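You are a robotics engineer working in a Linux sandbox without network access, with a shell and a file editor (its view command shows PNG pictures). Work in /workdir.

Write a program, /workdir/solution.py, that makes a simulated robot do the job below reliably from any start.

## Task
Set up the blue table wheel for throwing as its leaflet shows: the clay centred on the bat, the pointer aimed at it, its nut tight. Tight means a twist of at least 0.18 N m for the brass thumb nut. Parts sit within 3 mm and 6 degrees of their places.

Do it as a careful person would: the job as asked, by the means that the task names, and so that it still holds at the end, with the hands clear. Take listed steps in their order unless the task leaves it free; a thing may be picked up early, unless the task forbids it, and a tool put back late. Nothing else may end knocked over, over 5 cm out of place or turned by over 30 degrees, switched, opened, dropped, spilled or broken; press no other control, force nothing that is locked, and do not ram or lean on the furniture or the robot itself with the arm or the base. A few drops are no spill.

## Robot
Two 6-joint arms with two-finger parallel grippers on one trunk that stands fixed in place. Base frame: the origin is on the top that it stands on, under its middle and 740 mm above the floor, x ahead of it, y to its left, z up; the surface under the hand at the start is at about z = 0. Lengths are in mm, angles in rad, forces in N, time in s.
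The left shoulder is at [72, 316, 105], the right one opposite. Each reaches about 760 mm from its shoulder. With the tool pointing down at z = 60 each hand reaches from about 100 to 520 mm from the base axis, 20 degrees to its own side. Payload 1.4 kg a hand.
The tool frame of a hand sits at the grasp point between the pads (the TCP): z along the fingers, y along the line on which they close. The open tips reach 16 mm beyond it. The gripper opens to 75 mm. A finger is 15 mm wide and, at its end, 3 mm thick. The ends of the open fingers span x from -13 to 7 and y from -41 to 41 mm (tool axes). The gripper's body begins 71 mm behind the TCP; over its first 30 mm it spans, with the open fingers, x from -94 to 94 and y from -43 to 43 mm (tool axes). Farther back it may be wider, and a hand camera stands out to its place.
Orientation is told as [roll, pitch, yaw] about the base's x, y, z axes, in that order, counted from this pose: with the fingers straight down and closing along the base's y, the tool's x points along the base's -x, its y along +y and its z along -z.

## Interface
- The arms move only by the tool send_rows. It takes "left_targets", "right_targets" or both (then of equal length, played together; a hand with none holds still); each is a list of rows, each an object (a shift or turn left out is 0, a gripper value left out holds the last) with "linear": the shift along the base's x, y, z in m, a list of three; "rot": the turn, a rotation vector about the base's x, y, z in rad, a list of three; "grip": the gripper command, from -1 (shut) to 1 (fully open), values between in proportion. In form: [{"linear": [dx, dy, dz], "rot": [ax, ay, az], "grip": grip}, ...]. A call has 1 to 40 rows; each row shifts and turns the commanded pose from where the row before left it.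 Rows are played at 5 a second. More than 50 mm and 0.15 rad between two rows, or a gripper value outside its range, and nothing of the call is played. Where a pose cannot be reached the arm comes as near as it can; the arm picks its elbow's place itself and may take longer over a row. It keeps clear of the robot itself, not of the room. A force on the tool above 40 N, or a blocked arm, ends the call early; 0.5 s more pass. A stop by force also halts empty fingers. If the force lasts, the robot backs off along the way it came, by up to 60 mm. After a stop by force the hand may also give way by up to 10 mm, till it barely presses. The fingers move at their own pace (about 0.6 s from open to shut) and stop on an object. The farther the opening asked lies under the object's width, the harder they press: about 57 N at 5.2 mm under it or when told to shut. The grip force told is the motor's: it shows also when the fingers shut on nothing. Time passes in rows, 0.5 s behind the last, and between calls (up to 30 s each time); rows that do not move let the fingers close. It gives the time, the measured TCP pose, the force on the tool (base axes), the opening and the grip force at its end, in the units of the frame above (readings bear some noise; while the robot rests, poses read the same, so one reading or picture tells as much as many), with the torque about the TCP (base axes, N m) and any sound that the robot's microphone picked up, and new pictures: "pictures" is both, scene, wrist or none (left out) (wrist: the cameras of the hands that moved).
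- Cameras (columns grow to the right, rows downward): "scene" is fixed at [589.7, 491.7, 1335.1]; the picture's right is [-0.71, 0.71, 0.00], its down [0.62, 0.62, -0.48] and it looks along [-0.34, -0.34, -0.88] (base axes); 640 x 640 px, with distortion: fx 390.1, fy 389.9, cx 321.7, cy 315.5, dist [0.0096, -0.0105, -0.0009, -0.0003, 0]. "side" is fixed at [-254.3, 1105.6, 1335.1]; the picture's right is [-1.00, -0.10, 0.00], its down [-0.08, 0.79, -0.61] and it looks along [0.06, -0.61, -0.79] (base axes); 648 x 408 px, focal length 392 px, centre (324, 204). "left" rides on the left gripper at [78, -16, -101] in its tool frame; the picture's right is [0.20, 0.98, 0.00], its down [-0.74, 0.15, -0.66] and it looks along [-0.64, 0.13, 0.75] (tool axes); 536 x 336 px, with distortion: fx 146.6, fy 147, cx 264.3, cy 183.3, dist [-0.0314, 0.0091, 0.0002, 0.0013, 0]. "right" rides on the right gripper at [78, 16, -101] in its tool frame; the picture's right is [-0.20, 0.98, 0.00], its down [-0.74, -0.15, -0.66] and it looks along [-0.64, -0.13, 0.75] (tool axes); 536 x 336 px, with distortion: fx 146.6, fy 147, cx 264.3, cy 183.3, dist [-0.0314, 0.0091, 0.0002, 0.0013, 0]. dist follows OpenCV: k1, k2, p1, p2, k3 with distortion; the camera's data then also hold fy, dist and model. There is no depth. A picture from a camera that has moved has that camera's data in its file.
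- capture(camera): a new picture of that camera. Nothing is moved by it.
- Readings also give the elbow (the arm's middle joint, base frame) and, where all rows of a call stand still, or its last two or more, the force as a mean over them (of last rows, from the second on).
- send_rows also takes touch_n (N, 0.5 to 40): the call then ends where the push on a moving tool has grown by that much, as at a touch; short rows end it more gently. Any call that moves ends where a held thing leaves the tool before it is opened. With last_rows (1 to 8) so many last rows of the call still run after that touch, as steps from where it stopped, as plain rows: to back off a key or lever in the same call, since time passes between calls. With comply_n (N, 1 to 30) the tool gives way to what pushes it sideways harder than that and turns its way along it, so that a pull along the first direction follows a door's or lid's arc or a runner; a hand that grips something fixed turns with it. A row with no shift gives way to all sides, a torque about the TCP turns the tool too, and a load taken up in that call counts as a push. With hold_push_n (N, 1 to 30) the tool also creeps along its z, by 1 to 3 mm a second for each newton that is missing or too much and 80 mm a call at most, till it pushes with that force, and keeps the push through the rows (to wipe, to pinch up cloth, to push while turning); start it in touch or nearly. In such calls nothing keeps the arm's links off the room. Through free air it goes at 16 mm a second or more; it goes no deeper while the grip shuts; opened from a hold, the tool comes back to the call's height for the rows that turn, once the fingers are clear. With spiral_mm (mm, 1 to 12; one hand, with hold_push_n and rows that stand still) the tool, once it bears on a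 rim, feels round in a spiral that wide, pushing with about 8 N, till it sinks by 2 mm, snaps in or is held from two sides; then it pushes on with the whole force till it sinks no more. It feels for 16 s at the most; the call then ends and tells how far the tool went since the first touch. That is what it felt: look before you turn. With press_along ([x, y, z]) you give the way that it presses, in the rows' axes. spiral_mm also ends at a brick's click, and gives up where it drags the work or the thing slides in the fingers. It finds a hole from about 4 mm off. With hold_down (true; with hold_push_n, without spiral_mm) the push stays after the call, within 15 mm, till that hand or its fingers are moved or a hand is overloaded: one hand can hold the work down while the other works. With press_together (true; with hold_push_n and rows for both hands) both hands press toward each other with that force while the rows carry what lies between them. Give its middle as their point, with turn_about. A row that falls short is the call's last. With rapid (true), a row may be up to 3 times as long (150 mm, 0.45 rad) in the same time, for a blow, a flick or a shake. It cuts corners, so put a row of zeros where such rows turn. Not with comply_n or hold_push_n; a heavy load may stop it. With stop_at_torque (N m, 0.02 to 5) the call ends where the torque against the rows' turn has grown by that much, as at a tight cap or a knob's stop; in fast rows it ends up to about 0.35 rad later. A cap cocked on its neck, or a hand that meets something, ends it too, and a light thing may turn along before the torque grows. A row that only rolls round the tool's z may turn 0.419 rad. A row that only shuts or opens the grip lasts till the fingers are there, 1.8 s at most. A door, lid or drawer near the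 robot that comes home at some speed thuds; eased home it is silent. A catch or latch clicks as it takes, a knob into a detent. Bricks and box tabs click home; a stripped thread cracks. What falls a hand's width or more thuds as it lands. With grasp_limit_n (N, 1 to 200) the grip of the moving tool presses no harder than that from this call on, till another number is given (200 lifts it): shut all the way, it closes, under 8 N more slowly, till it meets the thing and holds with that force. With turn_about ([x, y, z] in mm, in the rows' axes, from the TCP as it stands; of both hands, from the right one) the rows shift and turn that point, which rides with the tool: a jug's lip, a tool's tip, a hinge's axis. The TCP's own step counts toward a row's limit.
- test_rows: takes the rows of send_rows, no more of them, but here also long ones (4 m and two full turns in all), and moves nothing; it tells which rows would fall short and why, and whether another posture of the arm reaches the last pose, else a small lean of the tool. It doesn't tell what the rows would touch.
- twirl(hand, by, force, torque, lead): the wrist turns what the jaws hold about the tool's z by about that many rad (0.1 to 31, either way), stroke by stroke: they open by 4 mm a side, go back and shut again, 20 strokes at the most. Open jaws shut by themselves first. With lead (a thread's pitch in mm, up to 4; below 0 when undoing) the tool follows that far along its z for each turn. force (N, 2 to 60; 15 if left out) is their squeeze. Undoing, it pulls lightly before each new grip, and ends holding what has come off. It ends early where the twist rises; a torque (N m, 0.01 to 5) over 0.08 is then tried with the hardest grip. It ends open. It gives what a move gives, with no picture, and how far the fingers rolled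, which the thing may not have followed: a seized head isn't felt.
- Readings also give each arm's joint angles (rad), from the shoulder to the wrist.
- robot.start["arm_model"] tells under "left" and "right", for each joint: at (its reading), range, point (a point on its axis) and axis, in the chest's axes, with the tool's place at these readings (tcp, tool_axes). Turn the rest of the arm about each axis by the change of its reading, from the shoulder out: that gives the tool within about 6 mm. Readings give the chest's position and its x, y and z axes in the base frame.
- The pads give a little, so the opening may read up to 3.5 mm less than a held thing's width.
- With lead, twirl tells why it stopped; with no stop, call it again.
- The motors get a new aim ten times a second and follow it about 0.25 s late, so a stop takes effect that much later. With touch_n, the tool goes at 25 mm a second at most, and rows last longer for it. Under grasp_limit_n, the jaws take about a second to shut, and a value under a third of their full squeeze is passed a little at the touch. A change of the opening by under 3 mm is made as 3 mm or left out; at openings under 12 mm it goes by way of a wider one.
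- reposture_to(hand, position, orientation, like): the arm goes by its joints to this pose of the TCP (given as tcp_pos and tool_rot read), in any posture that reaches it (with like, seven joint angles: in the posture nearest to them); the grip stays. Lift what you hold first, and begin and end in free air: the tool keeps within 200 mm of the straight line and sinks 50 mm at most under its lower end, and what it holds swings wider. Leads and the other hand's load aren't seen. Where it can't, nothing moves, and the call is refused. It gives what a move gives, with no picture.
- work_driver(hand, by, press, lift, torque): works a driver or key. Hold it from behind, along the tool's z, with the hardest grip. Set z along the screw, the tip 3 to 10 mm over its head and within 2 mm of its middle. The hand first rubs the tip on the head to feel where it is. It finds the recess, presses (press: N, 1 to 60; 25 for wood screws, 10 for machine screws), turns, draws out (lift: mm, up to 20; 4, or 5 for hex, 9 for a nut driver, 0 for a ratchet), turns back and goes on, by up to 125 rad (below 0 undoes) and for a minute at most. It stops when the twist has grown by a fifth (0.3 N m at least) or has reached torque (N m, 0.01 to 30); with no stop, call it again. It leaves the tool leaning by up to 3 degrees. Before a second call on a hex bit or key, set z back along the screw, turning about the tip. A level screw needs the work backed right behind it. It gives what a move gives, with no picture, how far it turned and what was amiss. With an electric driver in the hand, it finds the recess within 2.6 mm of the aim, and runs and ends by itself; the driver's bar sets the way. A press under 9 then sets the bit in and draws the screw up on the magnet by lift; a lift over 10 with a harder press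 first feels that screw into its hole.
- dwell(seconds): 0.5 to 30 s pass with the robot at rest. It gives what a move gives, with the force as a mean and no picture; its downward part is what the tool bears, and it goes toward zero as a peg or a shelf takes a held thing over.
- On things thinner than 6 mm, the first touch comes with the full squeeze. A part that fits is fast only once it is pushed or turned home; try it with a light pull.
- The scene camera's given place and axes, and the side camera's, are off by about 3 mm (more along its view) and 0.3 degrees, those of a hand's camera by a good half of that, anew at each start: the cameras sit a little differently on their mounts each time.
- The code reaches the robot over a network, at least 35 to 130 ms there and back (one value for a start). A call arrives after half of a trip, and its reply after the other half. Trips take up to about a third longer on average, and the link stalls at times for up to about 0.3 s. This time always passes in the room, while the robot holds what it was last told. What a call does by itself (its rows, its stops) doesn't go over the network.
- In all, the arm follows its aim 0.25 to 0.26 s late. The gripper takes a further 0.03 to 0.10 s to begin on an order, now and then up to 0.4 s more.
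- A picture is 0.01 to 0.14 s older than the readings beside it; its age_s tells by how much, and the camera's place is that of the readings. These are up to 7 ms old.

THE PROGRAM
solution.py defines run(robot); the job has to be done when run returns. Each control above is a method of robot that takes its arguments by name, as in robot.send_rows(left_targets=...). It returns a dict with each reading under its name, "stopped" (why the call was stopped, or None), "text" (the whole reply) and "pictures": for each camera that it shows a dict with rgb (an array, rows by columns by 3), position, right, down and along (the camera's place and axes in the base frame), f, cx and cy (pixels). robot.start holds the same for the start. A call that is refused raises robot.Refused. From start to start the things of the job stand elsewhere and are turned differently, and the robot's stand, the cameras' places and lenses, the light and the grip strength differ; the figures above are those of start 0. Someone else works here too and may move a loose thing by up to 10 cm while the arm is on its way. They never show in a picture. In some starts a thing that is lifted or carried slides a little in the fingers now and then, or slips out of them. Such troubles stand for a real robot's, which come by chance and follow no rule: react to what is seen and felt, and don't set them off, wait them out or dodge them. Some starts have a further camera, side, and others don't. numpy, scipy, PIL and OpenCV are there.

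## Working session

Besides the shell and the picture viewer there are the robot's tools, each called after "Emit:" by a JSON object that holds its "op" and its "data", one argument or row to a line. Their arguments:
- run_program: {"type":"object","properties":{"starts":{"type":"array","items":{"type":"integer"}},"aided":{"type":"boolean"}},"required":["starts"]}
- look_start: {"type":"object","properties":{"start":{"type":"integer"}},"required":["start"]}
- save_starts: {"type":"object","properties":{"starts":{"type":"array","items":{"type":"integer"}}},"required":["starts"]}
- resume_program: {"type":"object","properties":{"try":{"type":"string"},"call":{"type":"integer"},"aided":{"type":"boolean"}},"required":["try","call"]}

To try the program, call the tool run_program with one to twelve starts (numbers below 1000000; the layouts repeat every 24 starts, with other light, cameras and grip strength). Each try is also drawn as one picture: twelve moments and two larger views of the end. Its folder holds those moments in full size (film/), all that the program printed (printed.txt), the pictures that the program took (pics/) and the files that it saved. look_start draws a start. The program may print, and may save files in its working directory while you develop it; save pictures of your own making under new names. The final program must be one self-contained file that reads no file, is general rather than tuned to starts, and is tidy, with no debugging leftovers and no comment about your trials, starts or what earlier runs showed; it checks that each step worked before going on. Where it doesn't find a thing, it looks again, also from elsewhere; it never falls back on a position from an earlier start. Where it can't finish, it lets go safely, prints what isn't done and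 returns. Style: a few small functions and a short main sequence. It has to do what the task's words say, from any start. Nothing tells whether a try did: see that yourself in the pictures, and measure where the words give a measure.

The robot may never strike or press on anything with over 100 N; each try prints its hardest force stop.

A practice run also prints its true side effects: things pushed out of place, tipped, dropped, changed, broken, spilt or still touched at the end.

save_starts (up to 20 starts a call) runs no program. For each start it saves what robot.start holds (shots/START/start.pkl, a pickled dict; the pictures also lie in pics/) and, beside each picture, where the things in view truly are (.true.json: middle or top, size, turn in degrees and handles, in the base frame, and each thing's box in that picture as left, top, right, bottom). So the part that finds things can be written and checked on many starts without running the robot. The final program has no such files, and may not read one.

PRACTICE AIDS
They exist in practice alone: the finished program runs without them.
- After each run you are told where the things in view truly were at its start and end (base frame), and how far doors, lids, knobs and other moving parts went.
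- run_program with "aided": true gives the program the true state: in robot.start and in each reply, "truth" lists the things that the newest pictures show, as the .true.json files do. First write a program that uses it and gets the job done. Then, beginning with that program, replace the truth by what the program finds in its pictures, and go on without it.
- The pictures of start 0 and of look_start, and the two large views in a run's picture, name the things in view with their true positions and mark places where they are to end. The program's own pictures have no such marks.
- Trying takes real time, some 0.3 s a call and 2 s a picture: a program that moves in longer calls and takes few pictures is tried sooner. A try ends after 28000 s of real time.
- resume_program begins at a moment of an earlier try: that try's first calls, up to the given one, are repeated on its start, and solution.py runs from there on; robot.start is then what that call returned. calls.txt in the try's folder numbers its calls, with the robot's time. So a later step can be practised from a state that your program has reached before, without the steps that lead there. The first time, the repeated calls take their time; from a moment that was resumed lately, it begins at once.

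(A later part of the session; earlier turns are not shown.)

```bash
cd /workdir; cat src/60_arm.py src/70_cell.py
```

```text
# ------------------------------------------------------------------- the arms

PLAY = np.array([0.003, 0.0016, 0.0016, 0.003, 0.003, 0.0035])
# Joint offsets, sag for each N m, play, and the shift and turn of the arm's foot and of its tool.
MODEL_MEAN = np.r_[[0] * 6, [0, 0.0008, 0.0012, 0.004, 0.013, -0.015], [0] * 6, [2, 0, -1.5, 0, -0.015, 0], [0] * 6]
MODEL_SIGMA = np.r_[[0.008, 0.01, 0.012, 0.045, 0.035, 0.04], [0.001, 0.0008, 0.0012, 0.005, 0.007, 0.015], PLAY,
                    [2, 2, 3, 0.005, 0.008, 0.003], [2, 2, 2, 0.006, 0.006, 0.012]]
NO_LOAD = (0, 0, 0), 0.0


def rows_along(poses, grip):
    rows = [offset(A, B) for A, B in zip(poses, poses[1:])]
    return [dict(linear=list(v[:3] / 1000), rot=list(v[3:]), **({} if grip is None else {'grip': grip})) for v in rows]


def grip_for(opening):
    return None if opening is None else float(np.clip(opening / 37.5 - 1, -1, 1))


def least_gap(points, solids):
    return min([points[:, 2].min()] + [solid.gap(place(to_solid, points)).min() for to_solid, _, solid in solids])


def room(balls, solids, spare=0.0):
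    """The least gap from the balls to the table and the solids, as a share of the gap that they need."""
    points, size, need = balls[:, :3], balls[:, 3], 0.5 + balls[:, 3] / 3 + spare
    least = ((points[:, 2] - size) / need).min()
    for entry in solids:
        if isinstance(entry, np.ndarray):
            gap = (cdist(points, entry[:, :3]) - entry[:, 3]).min(1)
            least = min(least, ((gap - size) / need).min())
            continue
        to_solid, middle, solid = entry
        near = norm(points - middle, axis=1) < solid.radius + size + need
        if near.any():
            least = min(least, ((solid.gap(place(to_solid, points[near])) - size[near]) / need[near]).min())
    return min(least, 1.0)


class Arm:
    """An arm and its hand. Its pose is where the tool truly is, its reading what the motors tell."""

    def __init__(self, cell, side):
        self.cell, self.side, self.belief = cell, side, cell.belief
        self.chain = Chain(1 if side == 'right' else -1)
        self.index = self.belief.add(MODEL_SIGMA)
        self.plays = itertools.cycle([self.belief.add(PLAY) for _ in range(5)] + [self.index[12:18]])
        self.hold, self.payload, self.q, self.balked = None, NO_LOAD, np.zeros(6), []
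        self.fingers = {s: Body(self.belief, np.eye(4), parent=self, shape=FINGERS[s], name='finger') for s in FINGERS}
        self.palm = Body(self.belief, np.eye(4), parent=self, shape=PALM, name='palm')
        self.read(cell.robot.start)
        self.assume_errors()
        picture = cell.robot.start['pictures'][side]
        camera = pose(picture['position'])
        camera[:3, :3] = Rotation.from_matrix(np.transpose([picture[k] for k in ('right', 'down', 'along')])).as_matrix()
        self.camera = Body(self.belief, inv(self.reading) @ camera, [1.7] * 3 + [0.003] * 3, self)
        self.gain, self.parked = gain_for(picture), self.bulk(self.lookout(-25 * self.chain.sign))

    def assume_errors(self):
        """The joints' offsets turn the tool by some degrees, but shift it only a little where it starts."""
        screws, A = self.chain.screws(self.frames), np.eye(30)
        A[18:21, :6] = np.cross(self.reading[:3, 3], screws[3:].T).T - screws[:3]
        self.belief.mean[self.index] = MODEL_MEAN
        self.belief.cov[np.ix_(self.index, self.index)] = A * MODEL_SIGMA ** 2 @ A.T

    def read(self, reply):
        self.reading = pose(reply[self.side + '_tcp_pos'], Rotation.from_euler('xyz', reply[self.side + '_tool_rot']).as_rotvec()) @ DOWN
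        self.opening, self.force = reply[self.side + '_grip_width'], np.array(reply[self.side + '_contact_force'])
        self.twist = reply[self.side + '_wrist_torque'][2]
        q, _ = self.chain.joints(self.reading)
        self.belief.fade(self.index[12:18], np.exp(-np.abs(q - self.q) / 0.15), PLAY)
        self.q, self.frames = q, self.chain.frames(q)
        self.loads = self.chain.loads(self.frames, self.payload)
        for side, finger in self.fingers.items():
            finger.T = pose(side * self.opening / 2 * Y)

    def true_pose(self, q, loads):
        offsets, sag, play, foot, tip = self.belief.mean[self.index].reshape(5, 6)
        return step(foot) @ self.chain.frames(q + offsets + sag * loads + play)[6] @ step(tip)

    @property
    def pose(self):
        return self.true_pose(self.q, self.loads)

    def jacobian(self):
        J, screws = np.zeros((6, len(self.belief.mean))), self.chain.screws(self.frames)
        J[:, self.index] = np.hstack([screws, screws * self.loads, screws, np.eye(6), adjoint(self.pose)])
        return J

    def aim(self, T):
        """The reading at which the tool truly is at T."""
        A = T
        for _ in range(3):
            q, _ = self.chain.joints(A)
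            frames = self.chain.frames(q)
            A = frames[6] @ inv(self.true_pose(q, self.chain.loads(frames, self.payload))) @ T
        return A

    def balls(self, frames=None, T=None, opening=None):
        """Balls that fill the arm and its hand, as they are or with the tool at T."""
        frames, T = (self.frames, self.pose) if frames is None else (frames, T)
        hand = place_balls(T, hand_balls(round(self.opening if opening is None else opening), self.chain.sign))
        return np.vstack([hand] + [place_balls(frames[k], balls) for k, balls in ARM_BALLS.items()])

    def lookout(self, azimuth, out=0.0):
        """The frames with the hand high over the top and its camera looking down."""
        return self.chain.frames(np.array([self.chain.sign * azimuth * DEG, out, 1.35 - out, 1.4, np.pi / 2, 0]))

    def bulk(self, frames):
        """Balls that the other arm keeps out of when this one stands so."""
        upper_arm = place_balls(frames[1], np.array([(0, 0, z, 40) for z in range(0, 300, 66)]))
        return np.vstack([self.balls(frames, frames[6], 75)[-17:], upper_arm]) + [0, 0, 0, 65]

    @property
    def other(self):
        return next(arm for arm in self.cell.arms if arm is not self)

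    @property
    def held(self):
        return [thing for thing in self.cell.things if thing.parent is self]

    def posture(self, T):
        """The joint angles for a true pose, and how far they and their readings are from the limits."""
        q, margin = self.chain.joints(T)
        return q, min(margin + 0.02, self.chain.joints(self.aim(T))[1]) if -0.02 < margin < 0.25 else margin

    def ease(self, T, opening, solids):
        """How well the arm can stand with its tool at T: 1 is in comfort, below 0 not at all."""
        q, margin = self.posture(T)
        if margin < 0.03:
            return margin - 0.03
        balls = self.balls(self.chain.frames(q), T, opening)
        from_foot = norm(place(T, self.camera.T[:3, 3])[:2] - self.chain.links[0, :2])
        ease = min((margin - 0.03) / 0.15, max(0.1, from_foot / 50 - 1.7), room(balls, solids + [self.other.parked]))
        return ease * 0.3 ** sum(apart(T, other) < 20 for other in self.balked)

    def travel(self, T, opening=None):
        """Goes to the true pose T in an arc by the joints, clear of everything."""
        for _ in range(3):
            stopped = self.send([self.chain.frames(q)[6] for q in self.route(T, opening)[1:]], opening)['stopped']
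            if norm(offset(self.pose, T)[:3]) < 18:
                return
        self.balked.append(T)
        raise Failed(f'the {self.side} arm was held up on its way ({stopped or "out of reach"})')

    def route(self, T, opening):
        """The lowest arc that has room."""
        solids, best = self.cell.solids(self.held) + [self.other.bulk(self.other.frames)], (-np.inf, None)
        for knots in self.detours(self.aim(T)):
            path = self.arc(knots)
            best = max(best, (self.clearance(path, opening, solids), path), key=lambda b: b[0])
            if best[0] > 0.85:
                break
        if best[0] < -0.1:
            self.balked.append(T)
            raise Failed(f'no clear way for the {self.side} arm')
        log('   route', round(best[0], 2), max(self.chain.frames(q)[6][2, 3] for q in best[1]).round())
        return best[1]

    def detours(self, reading):
        """Fours of postures that span ever higher ways to a reading: first over both ends, then with the arm drawn in."""
        chance, (goal, _) = np.random.default_rng(0), self.chain.joints(reading)
        for rise in np.linspace(0, 300, 50):
            over = [self.chain.joints(lifted(T, rise * chance.uniform(0.3, 1)))[0] for T in (self.reading, reading)]
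            yield np.array([self.q, *over, goal])
        for rise in np.linspace(0.2, 1.6, 100):
            high = np.r_[chance.uniform([-0.7, 0.7, 1.0], [0.3, 1.3, 1.4]), np.pi / 2]
            knots = self.q + np.outer([0, *chance.uniform([0, 0.7], [0.3, 1]), 1], goal - self.q)
            knots[1:3, 1:5] += rise * chance.uniform(0.3, 1, (2, 1)) * (high - knots[1:3, 1:5])
            yield knots

    def arc(self, knots):
        """Postures along the curve that four postures span, a row apart, slow at both ends."""
        def curve(n):
            t = np.linspace(0, 1, n + 1)[:, None]
            t = t - 0.7 * np.sin(2 * np.pi * t) / (2 * np.pi)
            blend = np.hstack([(1 - t) ** 3, 3 * t * (1 - t) ** 2, 3 * t * t * (1 - t), t ** 3])
            return (blend @ knots).clip(np.minimum(LOWER + 0.13, ends.min(0)), np.maximum(UPPER - 0.13, ends.max(0)))
        ends = knots[::3].clip(LOWER + 0.02, UPPER - 0.02)
        poses = [self.chain.frames(q)[6] for q in curve(12)]
        steps = np.array([offset(A, B) for A, B in zip(poses, poses[1:])])
        return curve(int(12 * max(norm(steps[:, :3], axis=1).max() / 40, norm(steps[:, 3:], axis=1).max() / 0.125)) + 2)

    def clearance(self, path, opening, solids):
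        """The room for the arm and its load along a path; it needs more, the farther it is from the ends."""
        frames = [self.chain.frames(q) for q in path]
        load = [np.c_[place(part.local, part.shape.points), np.zeros(len(part.shape.points))] for part in self.held]
        balls, spare = [], []
        for row, (q, F) in enumerate(zip(path[1:], frames[1:])):
            T = self.true_pose(q, self.chain.loads(F, self.payload))
            away = min(apart(F[6], end[6]) for end in (frames[0], frames[-1]))
            balls.append(np.vstack([self.balls(F, T, opening if row > 1 else None)] + [place_balls(T, b) for b in load]))
            spare.append(np.full(len(balls[-1]), min(0.35 * away, 20)))
        return room(np.vstack(balls), solids, np.concatenate(spare))

    def call(self, control, **options):
        reply = getattr(self.cell.robot, control)(**options)
        for arm in self.cell.arms:
            arm.read(reply)
        return reply

    def send(self, readings, opening=None, **options):
        """Goes through these readings, a row to each; gives the last reply."""
        rows = rows_along([self.reading, *readings], grip_for(opening))
        for k in range(0, len(rows), 40):
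            reply = self.call('send_rows', **{self.side + '_targets': rows[k:k + 40]}, **options)
            if self.held and (self.opening < self.hold.grasp.width / 2 or 'left the tool' in (reply['stopped'] or '')):
                raise Lost(self.held[0], 'slipped out of the fingers')
            if reply['stopped']:
                break
        return reply

    def move(self, T, opening=None, pace=25, **options):
        """Goes straight to the true pose T, by pace mm a row."""
        v = offset(self.reading, self.chain.within_range(self.aim(self.chain.within_range(T))))
        n = int(max(norm(v[:3]) / pace, norm(v[3:]) / 0.12)) + 1
        return self.send([shifted(self.reading, v * (k + 1) / n) for k in range(n)], opening, **options)

    def reach(self, T, within=0.7, **options):
        """Moves to T and takes up what the soft joints leave undone."""
        for share in (1, 0.7, 0.6, 0.6, 0.5):
            reply = self.move(between(self.pose, T, share), **options)
            if reply['stopped'] or norm(offset(self.pose, T) * [1, 1, 0.6, 40, 40, 40]) < within:
                break
        return reply

    def grip(self, opening, **options):
        return self.send([self.reading], opening, **options)

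    def frozen(self):
        """The camera, the palm and the fingers, tied to the present posture."""
        still, bodies = copy.copy(self), [copy.copy(body) for body in (self.camera, self.palm, *self.fingers.values())]
        for body in bodies:
            body.parent = still
        return bodies

    def view(self, picture=None):
        picture = picture or self.grip(None, pictures='wrist')['pictures'][self.side]
        (camera, *hand), others = self.frozen(), self.other.balls()
        return View(picture, self.gain, camera, hand + self.other.frozen()[2:], self.cell.things, others[others[:, 3] > 8])

    def snapshot(self, *wanted):
        """Looks, and gives the view for later use; it keeps the joints' present play to itself."""
        view = self.view()
        self.look(*wanted, view=view)
        self.index = np.r_[self.index[:12], next(self.plays), self.index[18:]]
        self.belief.fade(self.index[12:18], 0, PLAY)
        return view

    def look(self, *wanted, view=None):
        """Takes a picture and learns from all that it shows; gives how well each thing fits."""
        view = view or self.view()
        if self.opening > 60 and not self.held:
            for finger in view.hand[1:3]:
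                view.observe(finger)
        eye = self.camera.pose[:3, 3]
        near = [b for b in self.cell.things if b not in wanted and norm(b.pose[:3, 3] - eye) < 450 + b.shape.radius]
        return {body: view.observe(body, body in wanted) for body in [*wanted, *near]}


# ------------------------------------------------------------ finding the parts

NO_EDGES = np.zeros((0, 12))
# What stands round the wheel and must be left alone: its leaflet, the other kit and that kit's leaflet.
BENCH = Shape(Solid(np.vstack([block(110, 216, 0, 0, 316), block(36, 216, 285, 285, 390)])),
              *[Solid(rod(24, 0, top, x, -500)) for x, top in ((-120, 11), (-42, 11), (36, 11), (115, 39))],
              Solid(block(140, 35, 0, 75, 0, -595)), Solid(block(160, 100, 0, 200, 0, -750)),
              Solid(np.vstack([block(120, 220, 0, 0, 296, -760), block(40, 220, 290, 290, 376, -760)])), edges=NO_EDGES)
TRUNK = Shape(Solid(block(40, 40, 0, 900)), *[Solid(points) for y in (300, -300) for points in
                                               (block(40, 105, 0, 12, 60, y), rod(45, 0, 160, 60, y))], edges=NO_EDGES)
REST = Shape(*[Solid(block(55, 6, -28, 0, y=y)) for y in (36, -36)], Solid(block(6, 30, -28, -18)))
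IN_RACK = [('pin', (-50, 0, 30)), ('pin', (-5, 0, 30)), ('post', (45, 0, 4))]
GRID = 3
FAR_EDGE = 750
TONES = np.array([(1 / 3, 1 / 3, 1 / 3), (1, -1.22, 0.22), (0.133, 1.133, -0.867)])


class Looks(NamedTuple):
    """How a part shows on the top. Colours are brightness, redness and yellowness against the top's."""
    colour: tuple
    spread: tuple
    level: float          # the height of its outline over its origin
    headings: np.ndarray  # those that look different
    feet: tuple = (0,)    # the heights at which it may lie


LOOKS = {
    'wheel': Looks((-0.2, -0.62, -0.76), (1, 0.35, 0.4), DECK, np.arange(-40, 41, 10) * DEG),
    'pan': Looks((0.5, -0.115, -0.16), (0.9, 0.06, 0.18), 20, turns(24)),
    'head': Looks((0.6, -0.13, -0.22), (0.6, 0.06, 0.15), 20, turns(18) / 2),
    'bat': Looks((-0.3, 0.6, -0.16), (1, 0.3, 0.3), 9, turns(18) / 2, (28, 0)),
    'rack': Looks((0.3, 0, 0.16), (0.45, 0.06, 0.1), 30, turns(36)),
    'pointer': Looks((-1.3, -0.05, -0.85), (0.9, 0.3, 0.45), 7, turns(36)),
    'ball': Looks((-0.1, -0.08, 0.25), (0.8, 0.045, 0.15), 22, turns(1)),
    'nut': Looks((-0.45, -0.08, 0.8), (0.8, 0.25, 0.45), 10, turns(1)),
}


@functools.lru_cache
def stencil(name, heading):
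    """Weights that are positive on a part's outline from above and negative round it."""
    shape, gap = SHAPES[name], round(LOOKS[name].level / 2.5 / GRID)
    n = int(norm(shape.points[:, :2], axis=1).max() / GRID) + gap + 4
    points = np.stack(np.mgrid[-n:n + 1, -n:n + 1, -1:0], -1).reshape(-1, 3) * GRID @ spin(heading)[:3, :3]
    inside = shape.hides(3000 * Z, points).reshape(2 * n + 1, -1)
    away = cv2.distanceTransform(np.uint8(~inside), cv2.DIST_L2, 5)
    ring = (away > gap) & (away <= gap + 3)
    return inside / inside.sum() - 0.8 * ring / ring.sum()


def plane(level):
    """A grid of points at one height over the top."""
    x, y = np.mgrid[20:780:GRID, -520:950:GRID]
    return np.stack([x, y, np.full(x.shape, level)], -1)


def sharpness(view, points):
    """How well the picture shows these points of the top; 0 where something known hides the top."""
    eye = view.camera.pose[:3, 3]
    rays = points.reshape(-1, 3) - eye
    weight = (-rays[:, 2] * 500 ** 2 / norm(rays, axis=1) ** 3) ** 2
    weight *= (rays[:, 2] < 0) & (weight > 0.03)
    weight[weight > 0] *= view.in_sight(None, eye + (rays * (0.5 - eye[2]) / rays[:, 2:])[weight > 0])
    return np.minimum(weight, 2).reshape(points.shape[:-1])


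def tones(view, points):
    uv = np.float32(view.pixels(place(inv(view.camera.pose), points)))
    return np.log(cv2.remap(view.image, uv, None, cv2.INTER_LINEAR) + 8) @ TONES.T


def top_colour(view):
    points = plane(0)[::4, ::4]
    seen, colour = tones(view, points)[sharpness(view, points) > 0], np.array([4.45, 0.18, 2.46])
    for width in (0.07, 0.06, 0.04, 0.04):
        alike = (np.abs(seen - colour) < [1, width, 2 * width]).all(1)
        colour = np.median(seen[alike], 0) if alike.any() else colour
    return colour


def guesses(views, name):
    """The few poses at which a part's outline covers its colour best, each with its score."""
    looks, maps = LOOKS[name], []
    for foot in looks.feet:
        points, likeness, total = plane(foot + looks.level), 0, 0.05
        for view in views:
            weight = cv2.resize(sharpness(view, points[1::3, 1::3]), points.shape[1::-1])
            off = (tones(view, points) - top_colour(view) - looks.colour) / looks.spread
            likeness += weight * np.exp(-np.square(np.square(off)).sum(2))
            total += weight
        maps.append([cv2.filter2D(np.float32(likeness / total), -1, stencil(name, a), borderType=cv2.BORDER_CONSTANT)
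                     for a in looks.headings])
    scores = np.array(maps)
    least = max(0.15, 0.75 * scores.max())
    for _ in range(4):
        f, k, i, j = np.unravel_index(scores.argmax(), scores.shape)
        if scores[f, k, i, j] > least:
            yield pose([*points[i, j, :2], looks.feet[f]], looks.headings[k] * Z), scores[f, k, i, j]
        scores[f, np.cos(looks.headings - looks.headings[k]) > 0.95, max(i - 6, 0):i + 7, max(j - 6, 0):j + 7] = 0


class Cell:
    """The robot, the things that it has seen and those that it still misses."""

    def __init__(self, robot):
        self.robot, self.belief = robot, Belief()
        self.things = [Body(self.belief, np.eye(4), shape=TRUNK)]
        self.arms = [Arm(self, side) for side in ('left', 'right')]
        self.missing = [Body(self.belief, None, np.ones(6), shape=SHAPES[name], name=name)
                        for name in ('wheel', 'head', 'pan', 'pan', 'bat', 'rack', 'pointer', 'ball', 'nut')]

    def named(self, name):
        return [thing for thing in self.things if thing.name == name]

    def solids(self, without=()):
        posed = [(thing.pose, solid) for thing in self.things if thing not in without for solid in thing.shape.solids]
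        return [(inv(T), place(T, solid.middle), solid) for T, solid in posed]

    def seek(self, views):
        """Looks for the missing parts in these pictures."""
        sigma = [6, 6, 0.2, 0.002, 0.002, 0.12]
        for part in list(self.missing):
            if part.name != 'wheel' and not self.named('wheel'):
                break
            best = 0, None, []
            for T, score in guesses(views, part.name):
                part.put(T, sigma)
                worth = {view: sharpness(view, place(T, part.shape.points)).mean() for view in views}
                good = sorted([view for view in views if worth[view] > 0.1 * max(worth.values())], key=worth.get)[::-1]
                fit = np.mean([view.match(part, True).fit for view in good[:2]] or 0)
                log('      cand', part.name, show(T), round(score, 2), round(fit, 2), len(good))
                if fit > (0.2 if part.name == 'ball' else 0.45):
                    best = max(best, (fit + score, T, good), key=lambda b: b[0])
            if best[0]:
                part.put(best[1], sigma)
                first, *rest = best[2]
                match = first.match(part, True)
                part.loosen([50, 50, 0, 0, 0, 0.3], part.pose)
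                first.observe(part, match=match)
                for view in rest:
                    view.observe(part, True)
                self.enter(part)

    def enter(self, part):
        """Adds a part that was found, and what goes with it."""
        self.missing.remove(part)
        self.things.append(part)
        if part.name == 'wheel':
            self.things.append(Body(self.belief, np.eye(4), parent=part, shape=BENCH))
        if part.name == 'bat' and part.pose[2, 3] > 20:
            self.things.append(Body(self.belief, part.pose, [2, 2, 0.5, 0.005, 0.005, 0.05], shape=REST, name='rest'))
        if part.name == 'rack':
            part.shape = SHAPES['bare rack']
            self.things += [Body(self.belief, pose(at), [0.5, 0.5, 0.2, 0.01, 0.01, 0.03], part, SHAPES[name], name)
                            for name, at in IN_RACK]

    def ground(self, points):
        """The height of the parts that lie at each of these points of the top."""
        height, parts = np.zeros(len(points)), [thing for thing in self.things if thing.name]
        for rise in 2.0 ** np.arange(7, -2, -1):
            height += rise * ~unhidden(1e5 * Z, points + np.outer(height + rise, Z), parts)
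        return height

    def bears(self, part, T, within):
        """Whether the part could lie at T: on the top or on another part, and inside nothing."""
        points, fixed = place(T, part.shape.points), [thing for thing in self.things if not thing.name]
        return (points[:, 0].max() < FAR_EDGE and least_gap(points, self.solids()) > -within
                and least_gap(points, self.solids(fixed)) < within)

    def levelled(self, part, T, lie):
        """The pose near T at which the part lies level so."""
        middle, (x, y, _) = place(T, part.shape.middle), (T @ inv(lie))[:3, 0]
        T = pose(middle * [1, 1, 0], np.arctan2(y, x) * Z) @ pose(-place(lie, part.shape.middle) * [1, 1, 0]) @ lie
        points = place(T, part.shape.points)
        return lifted(T, np.percentile(self.ground(points * [1, 1, 0]), 85))

    def hunt(self, part, lies, views, point, reach):
        """The likeliest poses for a part that lies about a point in one of several ways, level or not."""
        chance, size, found = np.random.default_rng(0), part.shape.radius, []
        tilt = 0.25 if size > 50 else 0.03
        spots = chance.normal(size=(30000, 3)) * [reach, reach, 0]
        spots[:, 2] = self.ground(point + spots + chance.normal(size=spots.shape) * [size / 3, size / 3, 0])
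        for lie, heading in itertools.product(lies, turns(12)):
            level = pose(point, heading * Z) @ pose(-place(lie, part.shape.middle) * [1, 1, 0])
            T, A = level @ lie, adjoint(inv(lie))
            shifts = spots[chance.integers(len(spots), size=min(150 * reach, 9000))] @ level[:3, :3]
            leans = chance.normal(size=(len(shifts), 3)) * [tilt * size, tilt, tilt] * chance.integers(2, size=(len(shifts), 1))
            moves = np.c_[shifts + leans[:, :1] * Z, leans[:, 1:], chance.uniform(-0.27, 0.27, len(shifts))] @ A.T
            doubt = A * np.square([2 * reach, 2 * reach, 150, tilt, tilt, 0.3]) @ A.T
            score, move = search([(view, view.edges(part, T, alone=True)) for view in views], T, moves, doubt,
                                 [r for r in BLURS[:-1] if r < max(4, size / 5)])
            found.append((score, T @ step(move), lie))
        return [(T, lie) for _, T, lie in sorted(found, key=lambda f: -f[0]) if self.bears(part, T, 12)]
```

```bash
cd /workdir; cat src/75_grasps.py src/85_nut.py src/90_main.py
```

```text
# --------------------------------------------------------------------- grasps

PAD = np.array([(7.1, 0, -40), (7.1, 0, 16), (-3.5, 0, 16), (-53, 0, -40)])


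def pinch(point, heading, tilt, depth, lean=0.0):
    """The tool with its pads centred on a point and reaching some depth below it."""
    outline = place(tool((0, 0, 0), 0, tilt), PAD)
    low = outline[:, 2].argmin()
    z = outline[low, 2] + depth
    x = np.mean([np.interp(z, side[:, 2], side[:, 0]) for side in (outline[low::-1], outline[low:])])
    return pose(point, heading * Z) @ spin(lean, X) @ tool((-x, 0, -z), 0, tilt)


class Grasp(NamedTuple):
    tool: np.ndarray   # in the part's frame
    askew: np.ndarray  # the same before the fingers have lined the part up
    point: np.ndarray  # between the pads
    width: float
    cost: float
    lie: np.ndarray    # how the part rests when it is taken so


# The ways in which a part may rest on a level face.
UPRIGHT = np.eye(4)
ROD_SIDE, PIN_OVER = pose(6 * Z, np.pi / 2 * Y), pose(10 * Z, np.pi * Y)
NUT_SIDE, NUT_OVER = pose(13.2 * Z, np.pi / 2 * Y), pose(14.2 * Z, np.pi * Y)
POINTER_END, POINTER_OVER = pose(11 * Z, -np.pi / 2 * Y), pose(14.8 * Z, np.pi * X)
POINTER_SIDES = [pose(11 * Z, side * np.pi / 2 * X) for side in (1, -1)]
STEEP = range(-40, 56, 5)
SKEWS = -0.2, -0.1, 0.1, 0.2


def grasps(spots, width, depth, tilts, best_tilt, lie=UPRIGHT, skews=()):
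    """All pinches at the spots (point, heading, lean, cost) of a part that rests so."""
    found = []
    for (point, heading, lean, cost), tilt, skew in itertools.product(spots, tilts, (0, *skews)):
        point = np.array(point, float)
        T = inv(lie) @ pinch(place(lie, point), heading, tilt * DEG, depth, lean)
        askew = pose(point + abs(skew) * width / 2 * lie[2, 2] * Z, skew * X) @ pose(-point) @ T
        found.append(Grasp(T, askew, point, width, cost + abs(tilt - best_tilt) / 120 + 0.8 * abs(skew) ** 0.5, lie))
    return found


def around(point, n, first=0.0, cost=0.0):
    return [(point, first + a, 0, cost) for a in turns(n)]


class Kind(NamedTuple):
    """How a part is handled."""
    grasps: list
    gap: float       # from each open finger to the part
    force: float     # the most that it is squeezed with
    mass: float
    symmetry: int    # how many turns about its axis look the same
    sink: float      # how far it goes down onto its seat
    waits: tuple = (UPRIGHT,)  # how it may be put down between two grasps


KINDS = {
    'pan': Kind(grasps([((118.6 * np.cos(a), 118.6 * np.sin(a), 32), a + side * np.pi / 2, side * 0.185, abs(a - np.pi / 2) / 3)
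                        for a in np.arange(30, 151, 10) * DEG for side in (1, -1)], 3.8, 14, range(-10, 51, 10), 15),
                12, 200, 0.15, 1, 16),
    'head': Kind(grasps(around((0, 0, 20), 2, np.pi / 2), 51, 10, range(0, 51, 5), 20), 8.5, 200, 0.4, 2, 18),
    'pin': Kind(grasps(around((0, 0, 5), 24), 12, 3, range(0, 61, 10), 10) +
                grasps(around((0, 0, 8), 2) + around((0, 0, 10.5), 2, 0, 0.1), 12, 4, STEEP, -30, ROD_SIDE, (-0.5, -0.25, 0.25, 0.5)) +
                grasps(around((0, 0, 3), 24), 12, 4.5, STEEP, 45, PIN_OVER), 9, 200, 0, 24, 12, (ROD_SIDE,)),
    'bat': Kind(grasps(around((69.5, 0, 9), 2, np.pi / 2) + around((-69.5, 0, 9), 2, np.pi / 2), 17, 7.5, range(-5, 56, 5), 15),
                7.5, 200, 0.2, 2, 10),
    'ball': Kind(grasps(around((0, 0, 19), 24), 52, 8, range(0, 51, 10), 15), 12, 6, 0.12, 24, 0),
    'post': Kind(grasps([spot for z in (50, 65, 80, 100) for spot in around((0, 0, z), 4, 0, z / 400)], 12, 10, range(30, 81, 5), 45) +
                 grasps([spot for z in (60, 80, 100) for spot in around((0, 0, z), 2, 0, z / 400)], 12, 4, STEEP, -20,
                        ROD_SIDE, (-0.3, 0.3)), 19, 200, 0.05, 4, 30, (ROD_SIDE,)),
    'pointer': Kind(grasps(around((0, 0, 8), 2), 22, 5.5, range(-10, 56, 5), 20, skews=SKEWS) +
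                    grasps([spot for x in (30, 45, 60) for spot in around((x, 0, 5), 2, 0, x / 150)], 12, 3.5, range(-10, 56, 5), 20,
                           skews=SKEWS) +
                    grasps(around((40, 0, 5), 2), 12, 4, range(-60, 41, 5), -40, POINTER_END) +
                    grasps(around((45, 0, 5), 2), 12, 4, STEEP, 0, POINTER_OVER) +
                    [g for lie in POINTER_SIDES for g in grasps(around((45, 0, 5), 2), 9, 4, STEEP, 0, lie)],
                    8, 200, 0.02, 1, 26, (UPRIGHT, POINTER_END)),
    'nut': Kind(grasps(around((0, 0, 8.5), 24), 26.4, 4.5, range(10, 56, 5), 25) +
                grasps(around((0, 0, 9.5), 2), 26.4, 4.5, STEEP, -30, NUT_SIDE) +
                grasps(around((0, 0, 8), 24), 26.4, 3.5, STEEP, 45, NUT_OVER), 10, 200, 0.05, 24, 4.5, (UPRIGHT, NUT_SIDE)),
}


def lies_of(name):
    return list({id(grasp.lie): grasp.lie for grasp in KINDS[name].grasps}.values()) if name in KINDS else [UPRIGHT]


def backed_off(T, name):
    """Where the open hand waits before it takes a part, and goes after it has let go."""
    return lifted(T, 10) @ pose(-50 * Z) if name == 'post' else lifted(T, 50 if name == 'ball' else 32)


def like(T, name):
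    return [T @ spin(a) for a in turns(KINDS[name].symmetry)]


def drop_at(spot):
    """A part that is not upright may be let go this far over the top."""
    return 0 if spot[2, 2] > 0.9 else 10


class Hold(NamedTuple):
    merit: float
    arm: Arm
    grasp: Grasp
    opening: float


class Planner:
    """Chooses the hand and the grasp for a part."""

    def __init__(self, cell, part):
        self.cell, self.part, self.kind = cell, part, KINDS[part.name]
        self.solids, self.known = cell.solids([part]), {}

    def ease(self, hold, T, rise):
        if T[2, 2] > 0 or abs(T[2, 1]) > 0.7:
            return -1.0
        key = hold.arm.side, hold.opening, rise, (T.round(2) + 0.0).tobytes()
            ease = 1.0
            for at in (T, lifted(T, max(rise + 7, 16)), backed_off(T, self.part.name)):
                if ease > 0:
                    ease = min(ease, hold.arm.ease(at, hold.opening, self.solids))
            self.known[key] = ease

    def sift(self, holds, poses, rise, taking=False):
        """Those of the holds that also serve at one of the poses, best first."""
        rated = [(hold, max(self.ease(hold, T @ (hold.grasp.askew if taking else hold.grasp.tool), rise) for T in poses)) for hold in holds]
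        return sorted([hold._replace(merit=min(hold.merit, ease - hold.grasp.cost)) for hold, ease in rated if ease > 0],
                      key=lambda hold: -hold.merit)

    def holds(self, lie):
        gap = self.kind.gap if lie is UPRIGHT else 7
        return [Hold(1 - grasp.cost, arm, grasp, grasp.width + 2 * gap)
                for grasp in self.kind.grasps if grasp.lie is lie for arm in self.cell.arms]

    def plan(self, T, seats, detour=True):
        """(merit, hold, spot): the hold for the part at T, and where to put it down if it can't go to a seat in one."""
        now = max(lies_of(self.part.name), key=lambda lie: (T @ inv(lie))[2, 2])
        first = self.sift(self.holds(now), [T], self.kind.sink * (now is UPRIGHT), taking=True)
        best = max([(hold.merit, hold, None) for hold in self.sift(first, seats, self.kind.sink)[:1]] + [(-9, None, None)],
                   key=lambda way: way[0])
        for lie in self.kind.waits:
            if best[0] < 0.3 and first and (lie is UPRIGHT or now is not UPRIGHT):
                last = self.sift([hold for hold in self.holds(lie) if hold.merit > 0.3], seats, self.kind.sink)[:24]
                for spot in self.spots(lie):
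                    onward = self.sift(last, [spot], 0)
                    hither = onward and onward[0].merit - 0.35 > best[0] and self.bring(first[:30 if lie is now else 120], spot)
                    if hither and min(hither[0].merit, onward[0].merit) - 0.35 > best[0]:
                        best = min(hither[0].merit, onward[0].merit) - 0.35, hither[0], spot
        for spot in self.spots(now, *self.kind.waits) if detour and first and best[1] is None else ():
            hither = self.bring(first[:60], spot)
            if hither and self.plan(spot, seats, False)[0] > -0.3:
                return hither[0].merit, hither[0], spot
        return best

    def bring(self, holds, spot):
        return self.sift(holds, like(lifted(spot, drop_at(spot)), self.part.name), 0)

    def spots(self, *lies):
        """Free places round the wheel where the part may wait."""
        wheel = self.cell.named('wheel')[0].pose
        for lie, (x, y) in itertools.product(lies, ((0, 220), (-100, -235), (-40, -215), (-30, 290))):
            centred = pose(-place(lie, self.part.shape.middle) * [1, 1, 0]) @ lie
            for heading in turns(24)[:24 // self.kind.symmetry] if lie is UPRIGHT else turns(12):
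                spot = pose(place(wheel, np.array([x, y, 0])) * [1, 1, 0], heading * Z) @ centred
                if self.is_free(spot):
                    yield spot

    def is_free(self, spot):
        points = place(lifted(spot, 16), self.part.shape.points)
        return room(np.c_[points, np.zeros(len(points))], self.solids, 15) > 0.95


# -------------------------------------------------------------------- the nut

NUT_OPENING = 40
NUT_SEAT = 125.5  # over the post's foot; its thread takes 6 mm higher
TIGHT = 0.33      # N m as read, which leaves 0.18 N m beyond the joints' friction


def on_nut(nut, heading, tilt):
    return pinch(nut.pose[:3, 3] + 8.5 * Z, heading, tilt, 4.5)


def stroke_room(cell, nut):
    """The arm and tilt with which the nut can be turned farthest in one grip, and the headings to go through."""
    solids, runs = cell.solids([nut]), []
    for arm, tilt in itertools.product(cell.arms, np.arange(35, 56, 5) * DEG):
        def easy(heading):
            return min(arm.ease(lifted(on_nut(nut, heading, tilt), h), NUT_OPENING, solids) for h in (2, -6)) > 0.6
        runs += [(arm, tilt, list(run)[:21]) for good, run in itertools.groupby(np.arange(120, -121, -5) * DEG, easy) if good]
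    return max(runs, key=lambda run: len(run[2]) - 12 * run[1])


def swing(arm, centre, angle, sink=0.0, **options):
    """Turns the hand about the upright through a point."""
    start, shares = arm.pose, np.linspace(0, 1, int(abs(angle) / 0.1) + 2)[1:]
    poses = [pose(centre - sink * min(4 * s, 1) * Z, angle * s * Z) @ pose(-centre) @ start for s in shares]
    return arm.send([arm.aim(T) for T in poses], **options)


def wring(arm, centre, angle):
    """Turns on in small steps; tells whether the twist came up to a tight one."""
    start = arm.pose
    while offset(start, arm.pose)[5] > angle + 4 * DEG:
        swing(arm, centre, -5 * DEG)
        arm.send([arm.reading] * 2)
        log('   twist', arm.twist)
        if arm.twist > TIGHT:
            return True
    return False


def tighten(cell, nut, post):
    """Screws the nut down stroke by stroke, then wrings it tight."""
    arm, tilt, headings = stroke_room(cell, nut)
    angle, snug = headings[-1] - headings[0], False
    park(arm.other)
    arm.travel(lifted(on_nut(nut, headings[0], tilt), 25), NUT_OPENING)
    arm.look(nut, post)
    arm.reach(lifted(on_nut(nut, headings[0], tilt), 15))
    for _ in range(int(12 * 2 * np.pi / -angle)):
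        nut.loosen([0.1, 0.1, 0.4, 0.003, 0.003, 0], nut.pose)
        post.loosen([0.1, 0.1, 0.1, 0.005, 0.005, 0.02], post.pose)
        arm.look(nut, post)
        log('   NUT', nut.local[2, 3].round(1), snug)
        arm.reach(on_nut(nut, headings[0], tilt), 1.0)
        arm.grip(0, grasp_limit_n=200)
        if arm.opening < 18:
            raise Failed('the fingers missed the nut')
        start, centre = arm.pose, nut.pose[:3, 3]
        tight = snug and wring(arm, centre, angle)
        if not snug:
            snug = bool(swing(arm, centre, angle, 1.5, stop_at_torque=0.2)['stopped'])
        elif not tight:
            snug = False
        arm.grip(NUT_OPENING)
        if tight:
            arm.move(lifted(arm.pose, 25))
            if nut.local[2, 3] > NUT_SEAT + 2:
                raise Failed('the nut jams above the pointer')
            return
        swing(arm, centre, -offset(start, arm.pose)[5])
    raise Failed('the nut does not come tight')


def aim_pointer(cell, pointer, post, seat):
    """The nut takes the post round within its play; a pinch on the pointer turns it back."""
    wheel, planner = post.parent, Planner(cell, pointer)
    holds = [hold._replace(opening=42) for hold in planner.holds(UPRIGHT) if hold.grasp.point[0] > 50 and hold.merit > 0.2]
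    for hold in planner.sift(holds, [wheel.pose @ seat], 0)[:1]:
        arm = hold.arm
        park(arm.other)
        arm.travel(lifted(wheel.pose @ seat @ hold.grasp.tool, 25), hold.opening)
        for _ in range(5):
            post.put(post.T, [0.3, 0.3, 0.1, 0.005, 0.005, 0.06], wheel)
            pointer.put(pointer.T, [0.3, 0.3, 0.1, 0.003, 0.003, 0.06], post)
            fit = arm.look(wheel, pointer, post)[pointer]
            miss = offset(wheel.pose @ seat, pointer.pose)
            log('   AIM', miss * [1, 1, 1, 57, 57, 57])
            if fit > THERE and abs(miss[5]) < 1.6 * DEG:
                return
            arm.reach(wheel.pose @ seat @ hold.grasp.tool, pace=6, touch_n=10)
            arm.grip(0, grasp_limit_n=15)
            arm.grip(hold.opening)
            arm.move(lifted(arm.pose, 25))
    raise Failed('the pointer does not aim at the clay')


# --------------------------------------------------------------------- the job

def clay_seat(bat, wheel):
    """The bat has some play on its pins: halfway between its middle and the wheel's axis."""
    return pose(place(inv(bat.pose) @ wheel.pose, bat.pose[2, 3] * Z) * [0.5, 0.5, 0] + 9 * Z)


def leaflet(cell):
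    """The steps in their order, each with its name."""
    (wheel,), (head,), (bat,), (ball,), (post,), (pointer,), (nut,) = map(
        cell.named, ('wheel', 'head', 'bat', 'ball', 'post', 'pointer', 'nut'))
    pans, pins = sorted(cell.named('pan'), key=lambda pan: pan.pose[1, 3]), cell.named('pin')
    aimed = lifted(SOCKET, DECK + 110.3) @ spin(np.pi / 2)
    return {
        'first pan half': lambda: install(cell, pans[0], wheel, lifted(spin(np.pi / 2), DECK)),
        'second pan half': lambda: install(cell, pans[1], wheel, lifted(spin(-np.pi / 2), DECK)),
        'head': lambda: install(cell, head, wheel, pose(94.3 * Z)),
        'first pin': lambda: install(cell, pins[0], head, pose((0, 58.1, 20))),
        'second pin': lambda: install(cell, pins[1], head, pose((0, -58.1, 20))),
        'bat': lambda: install(cell, bat, head, pose(20 * Z)),
        'clay': lambda: install(cell, ball, bat, clay_seat(bat, wheel)),
        'post': lambda: install(cell, post, wheel, lifted(SOCKET, DECK)),
        'pointer': lambda: install(cell, pointer, post, inv(post.T) @ aimed),
        'nut': lambda: install(cell, nut, post, pose((NUT_SEAT + 6) * Z)),
        'tightening the nut': lambda: tighten(cell, nut, post),
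        'aiming the pointer': lambda: aim_pointer(cell, pointer, post, aimed),
    }


def wake(cell):
    """Lifts the hands straight up from between the things that they start over."""
    for arm in cell.arms:
        out = unit((arm.pose[:3, 3] - arm.chain.links[0]) * [1, 1, 0])
        arm.move(shifted(arm.pose, np.r_[(230 - arm.pose[2, 3]) * Z + 10 * out, 0.45 * np.cross(out, Z)]), pace=12)


def stand_back(cell):
    """Puts down what is still held and takes both hands clear."""
    for arm in sorted(cell.arms, key=lambda arm: (bool(arm.held), -arm.pose[2, 3])):
        with contextlib.suppress(Failed, cell.robot.Refused):
            put_away(arm)
            park(arm)


def run(robot):
    cell, steps = Cell(robot), {'all of it': None}
    try:
        wake(cell)
        survey(cell)
        steps = leaflet(cell)
        for name in list(steps):
            log('STEP', name)
            steps[name]()
            del steps[name]
    except (Failed, robot.Refused) as trouble:
        log('FAILED', trouble)
        print(f'Stopped: {trouble}. Not done: {", ".join(steps)}.')
    stand_back(cell)
```

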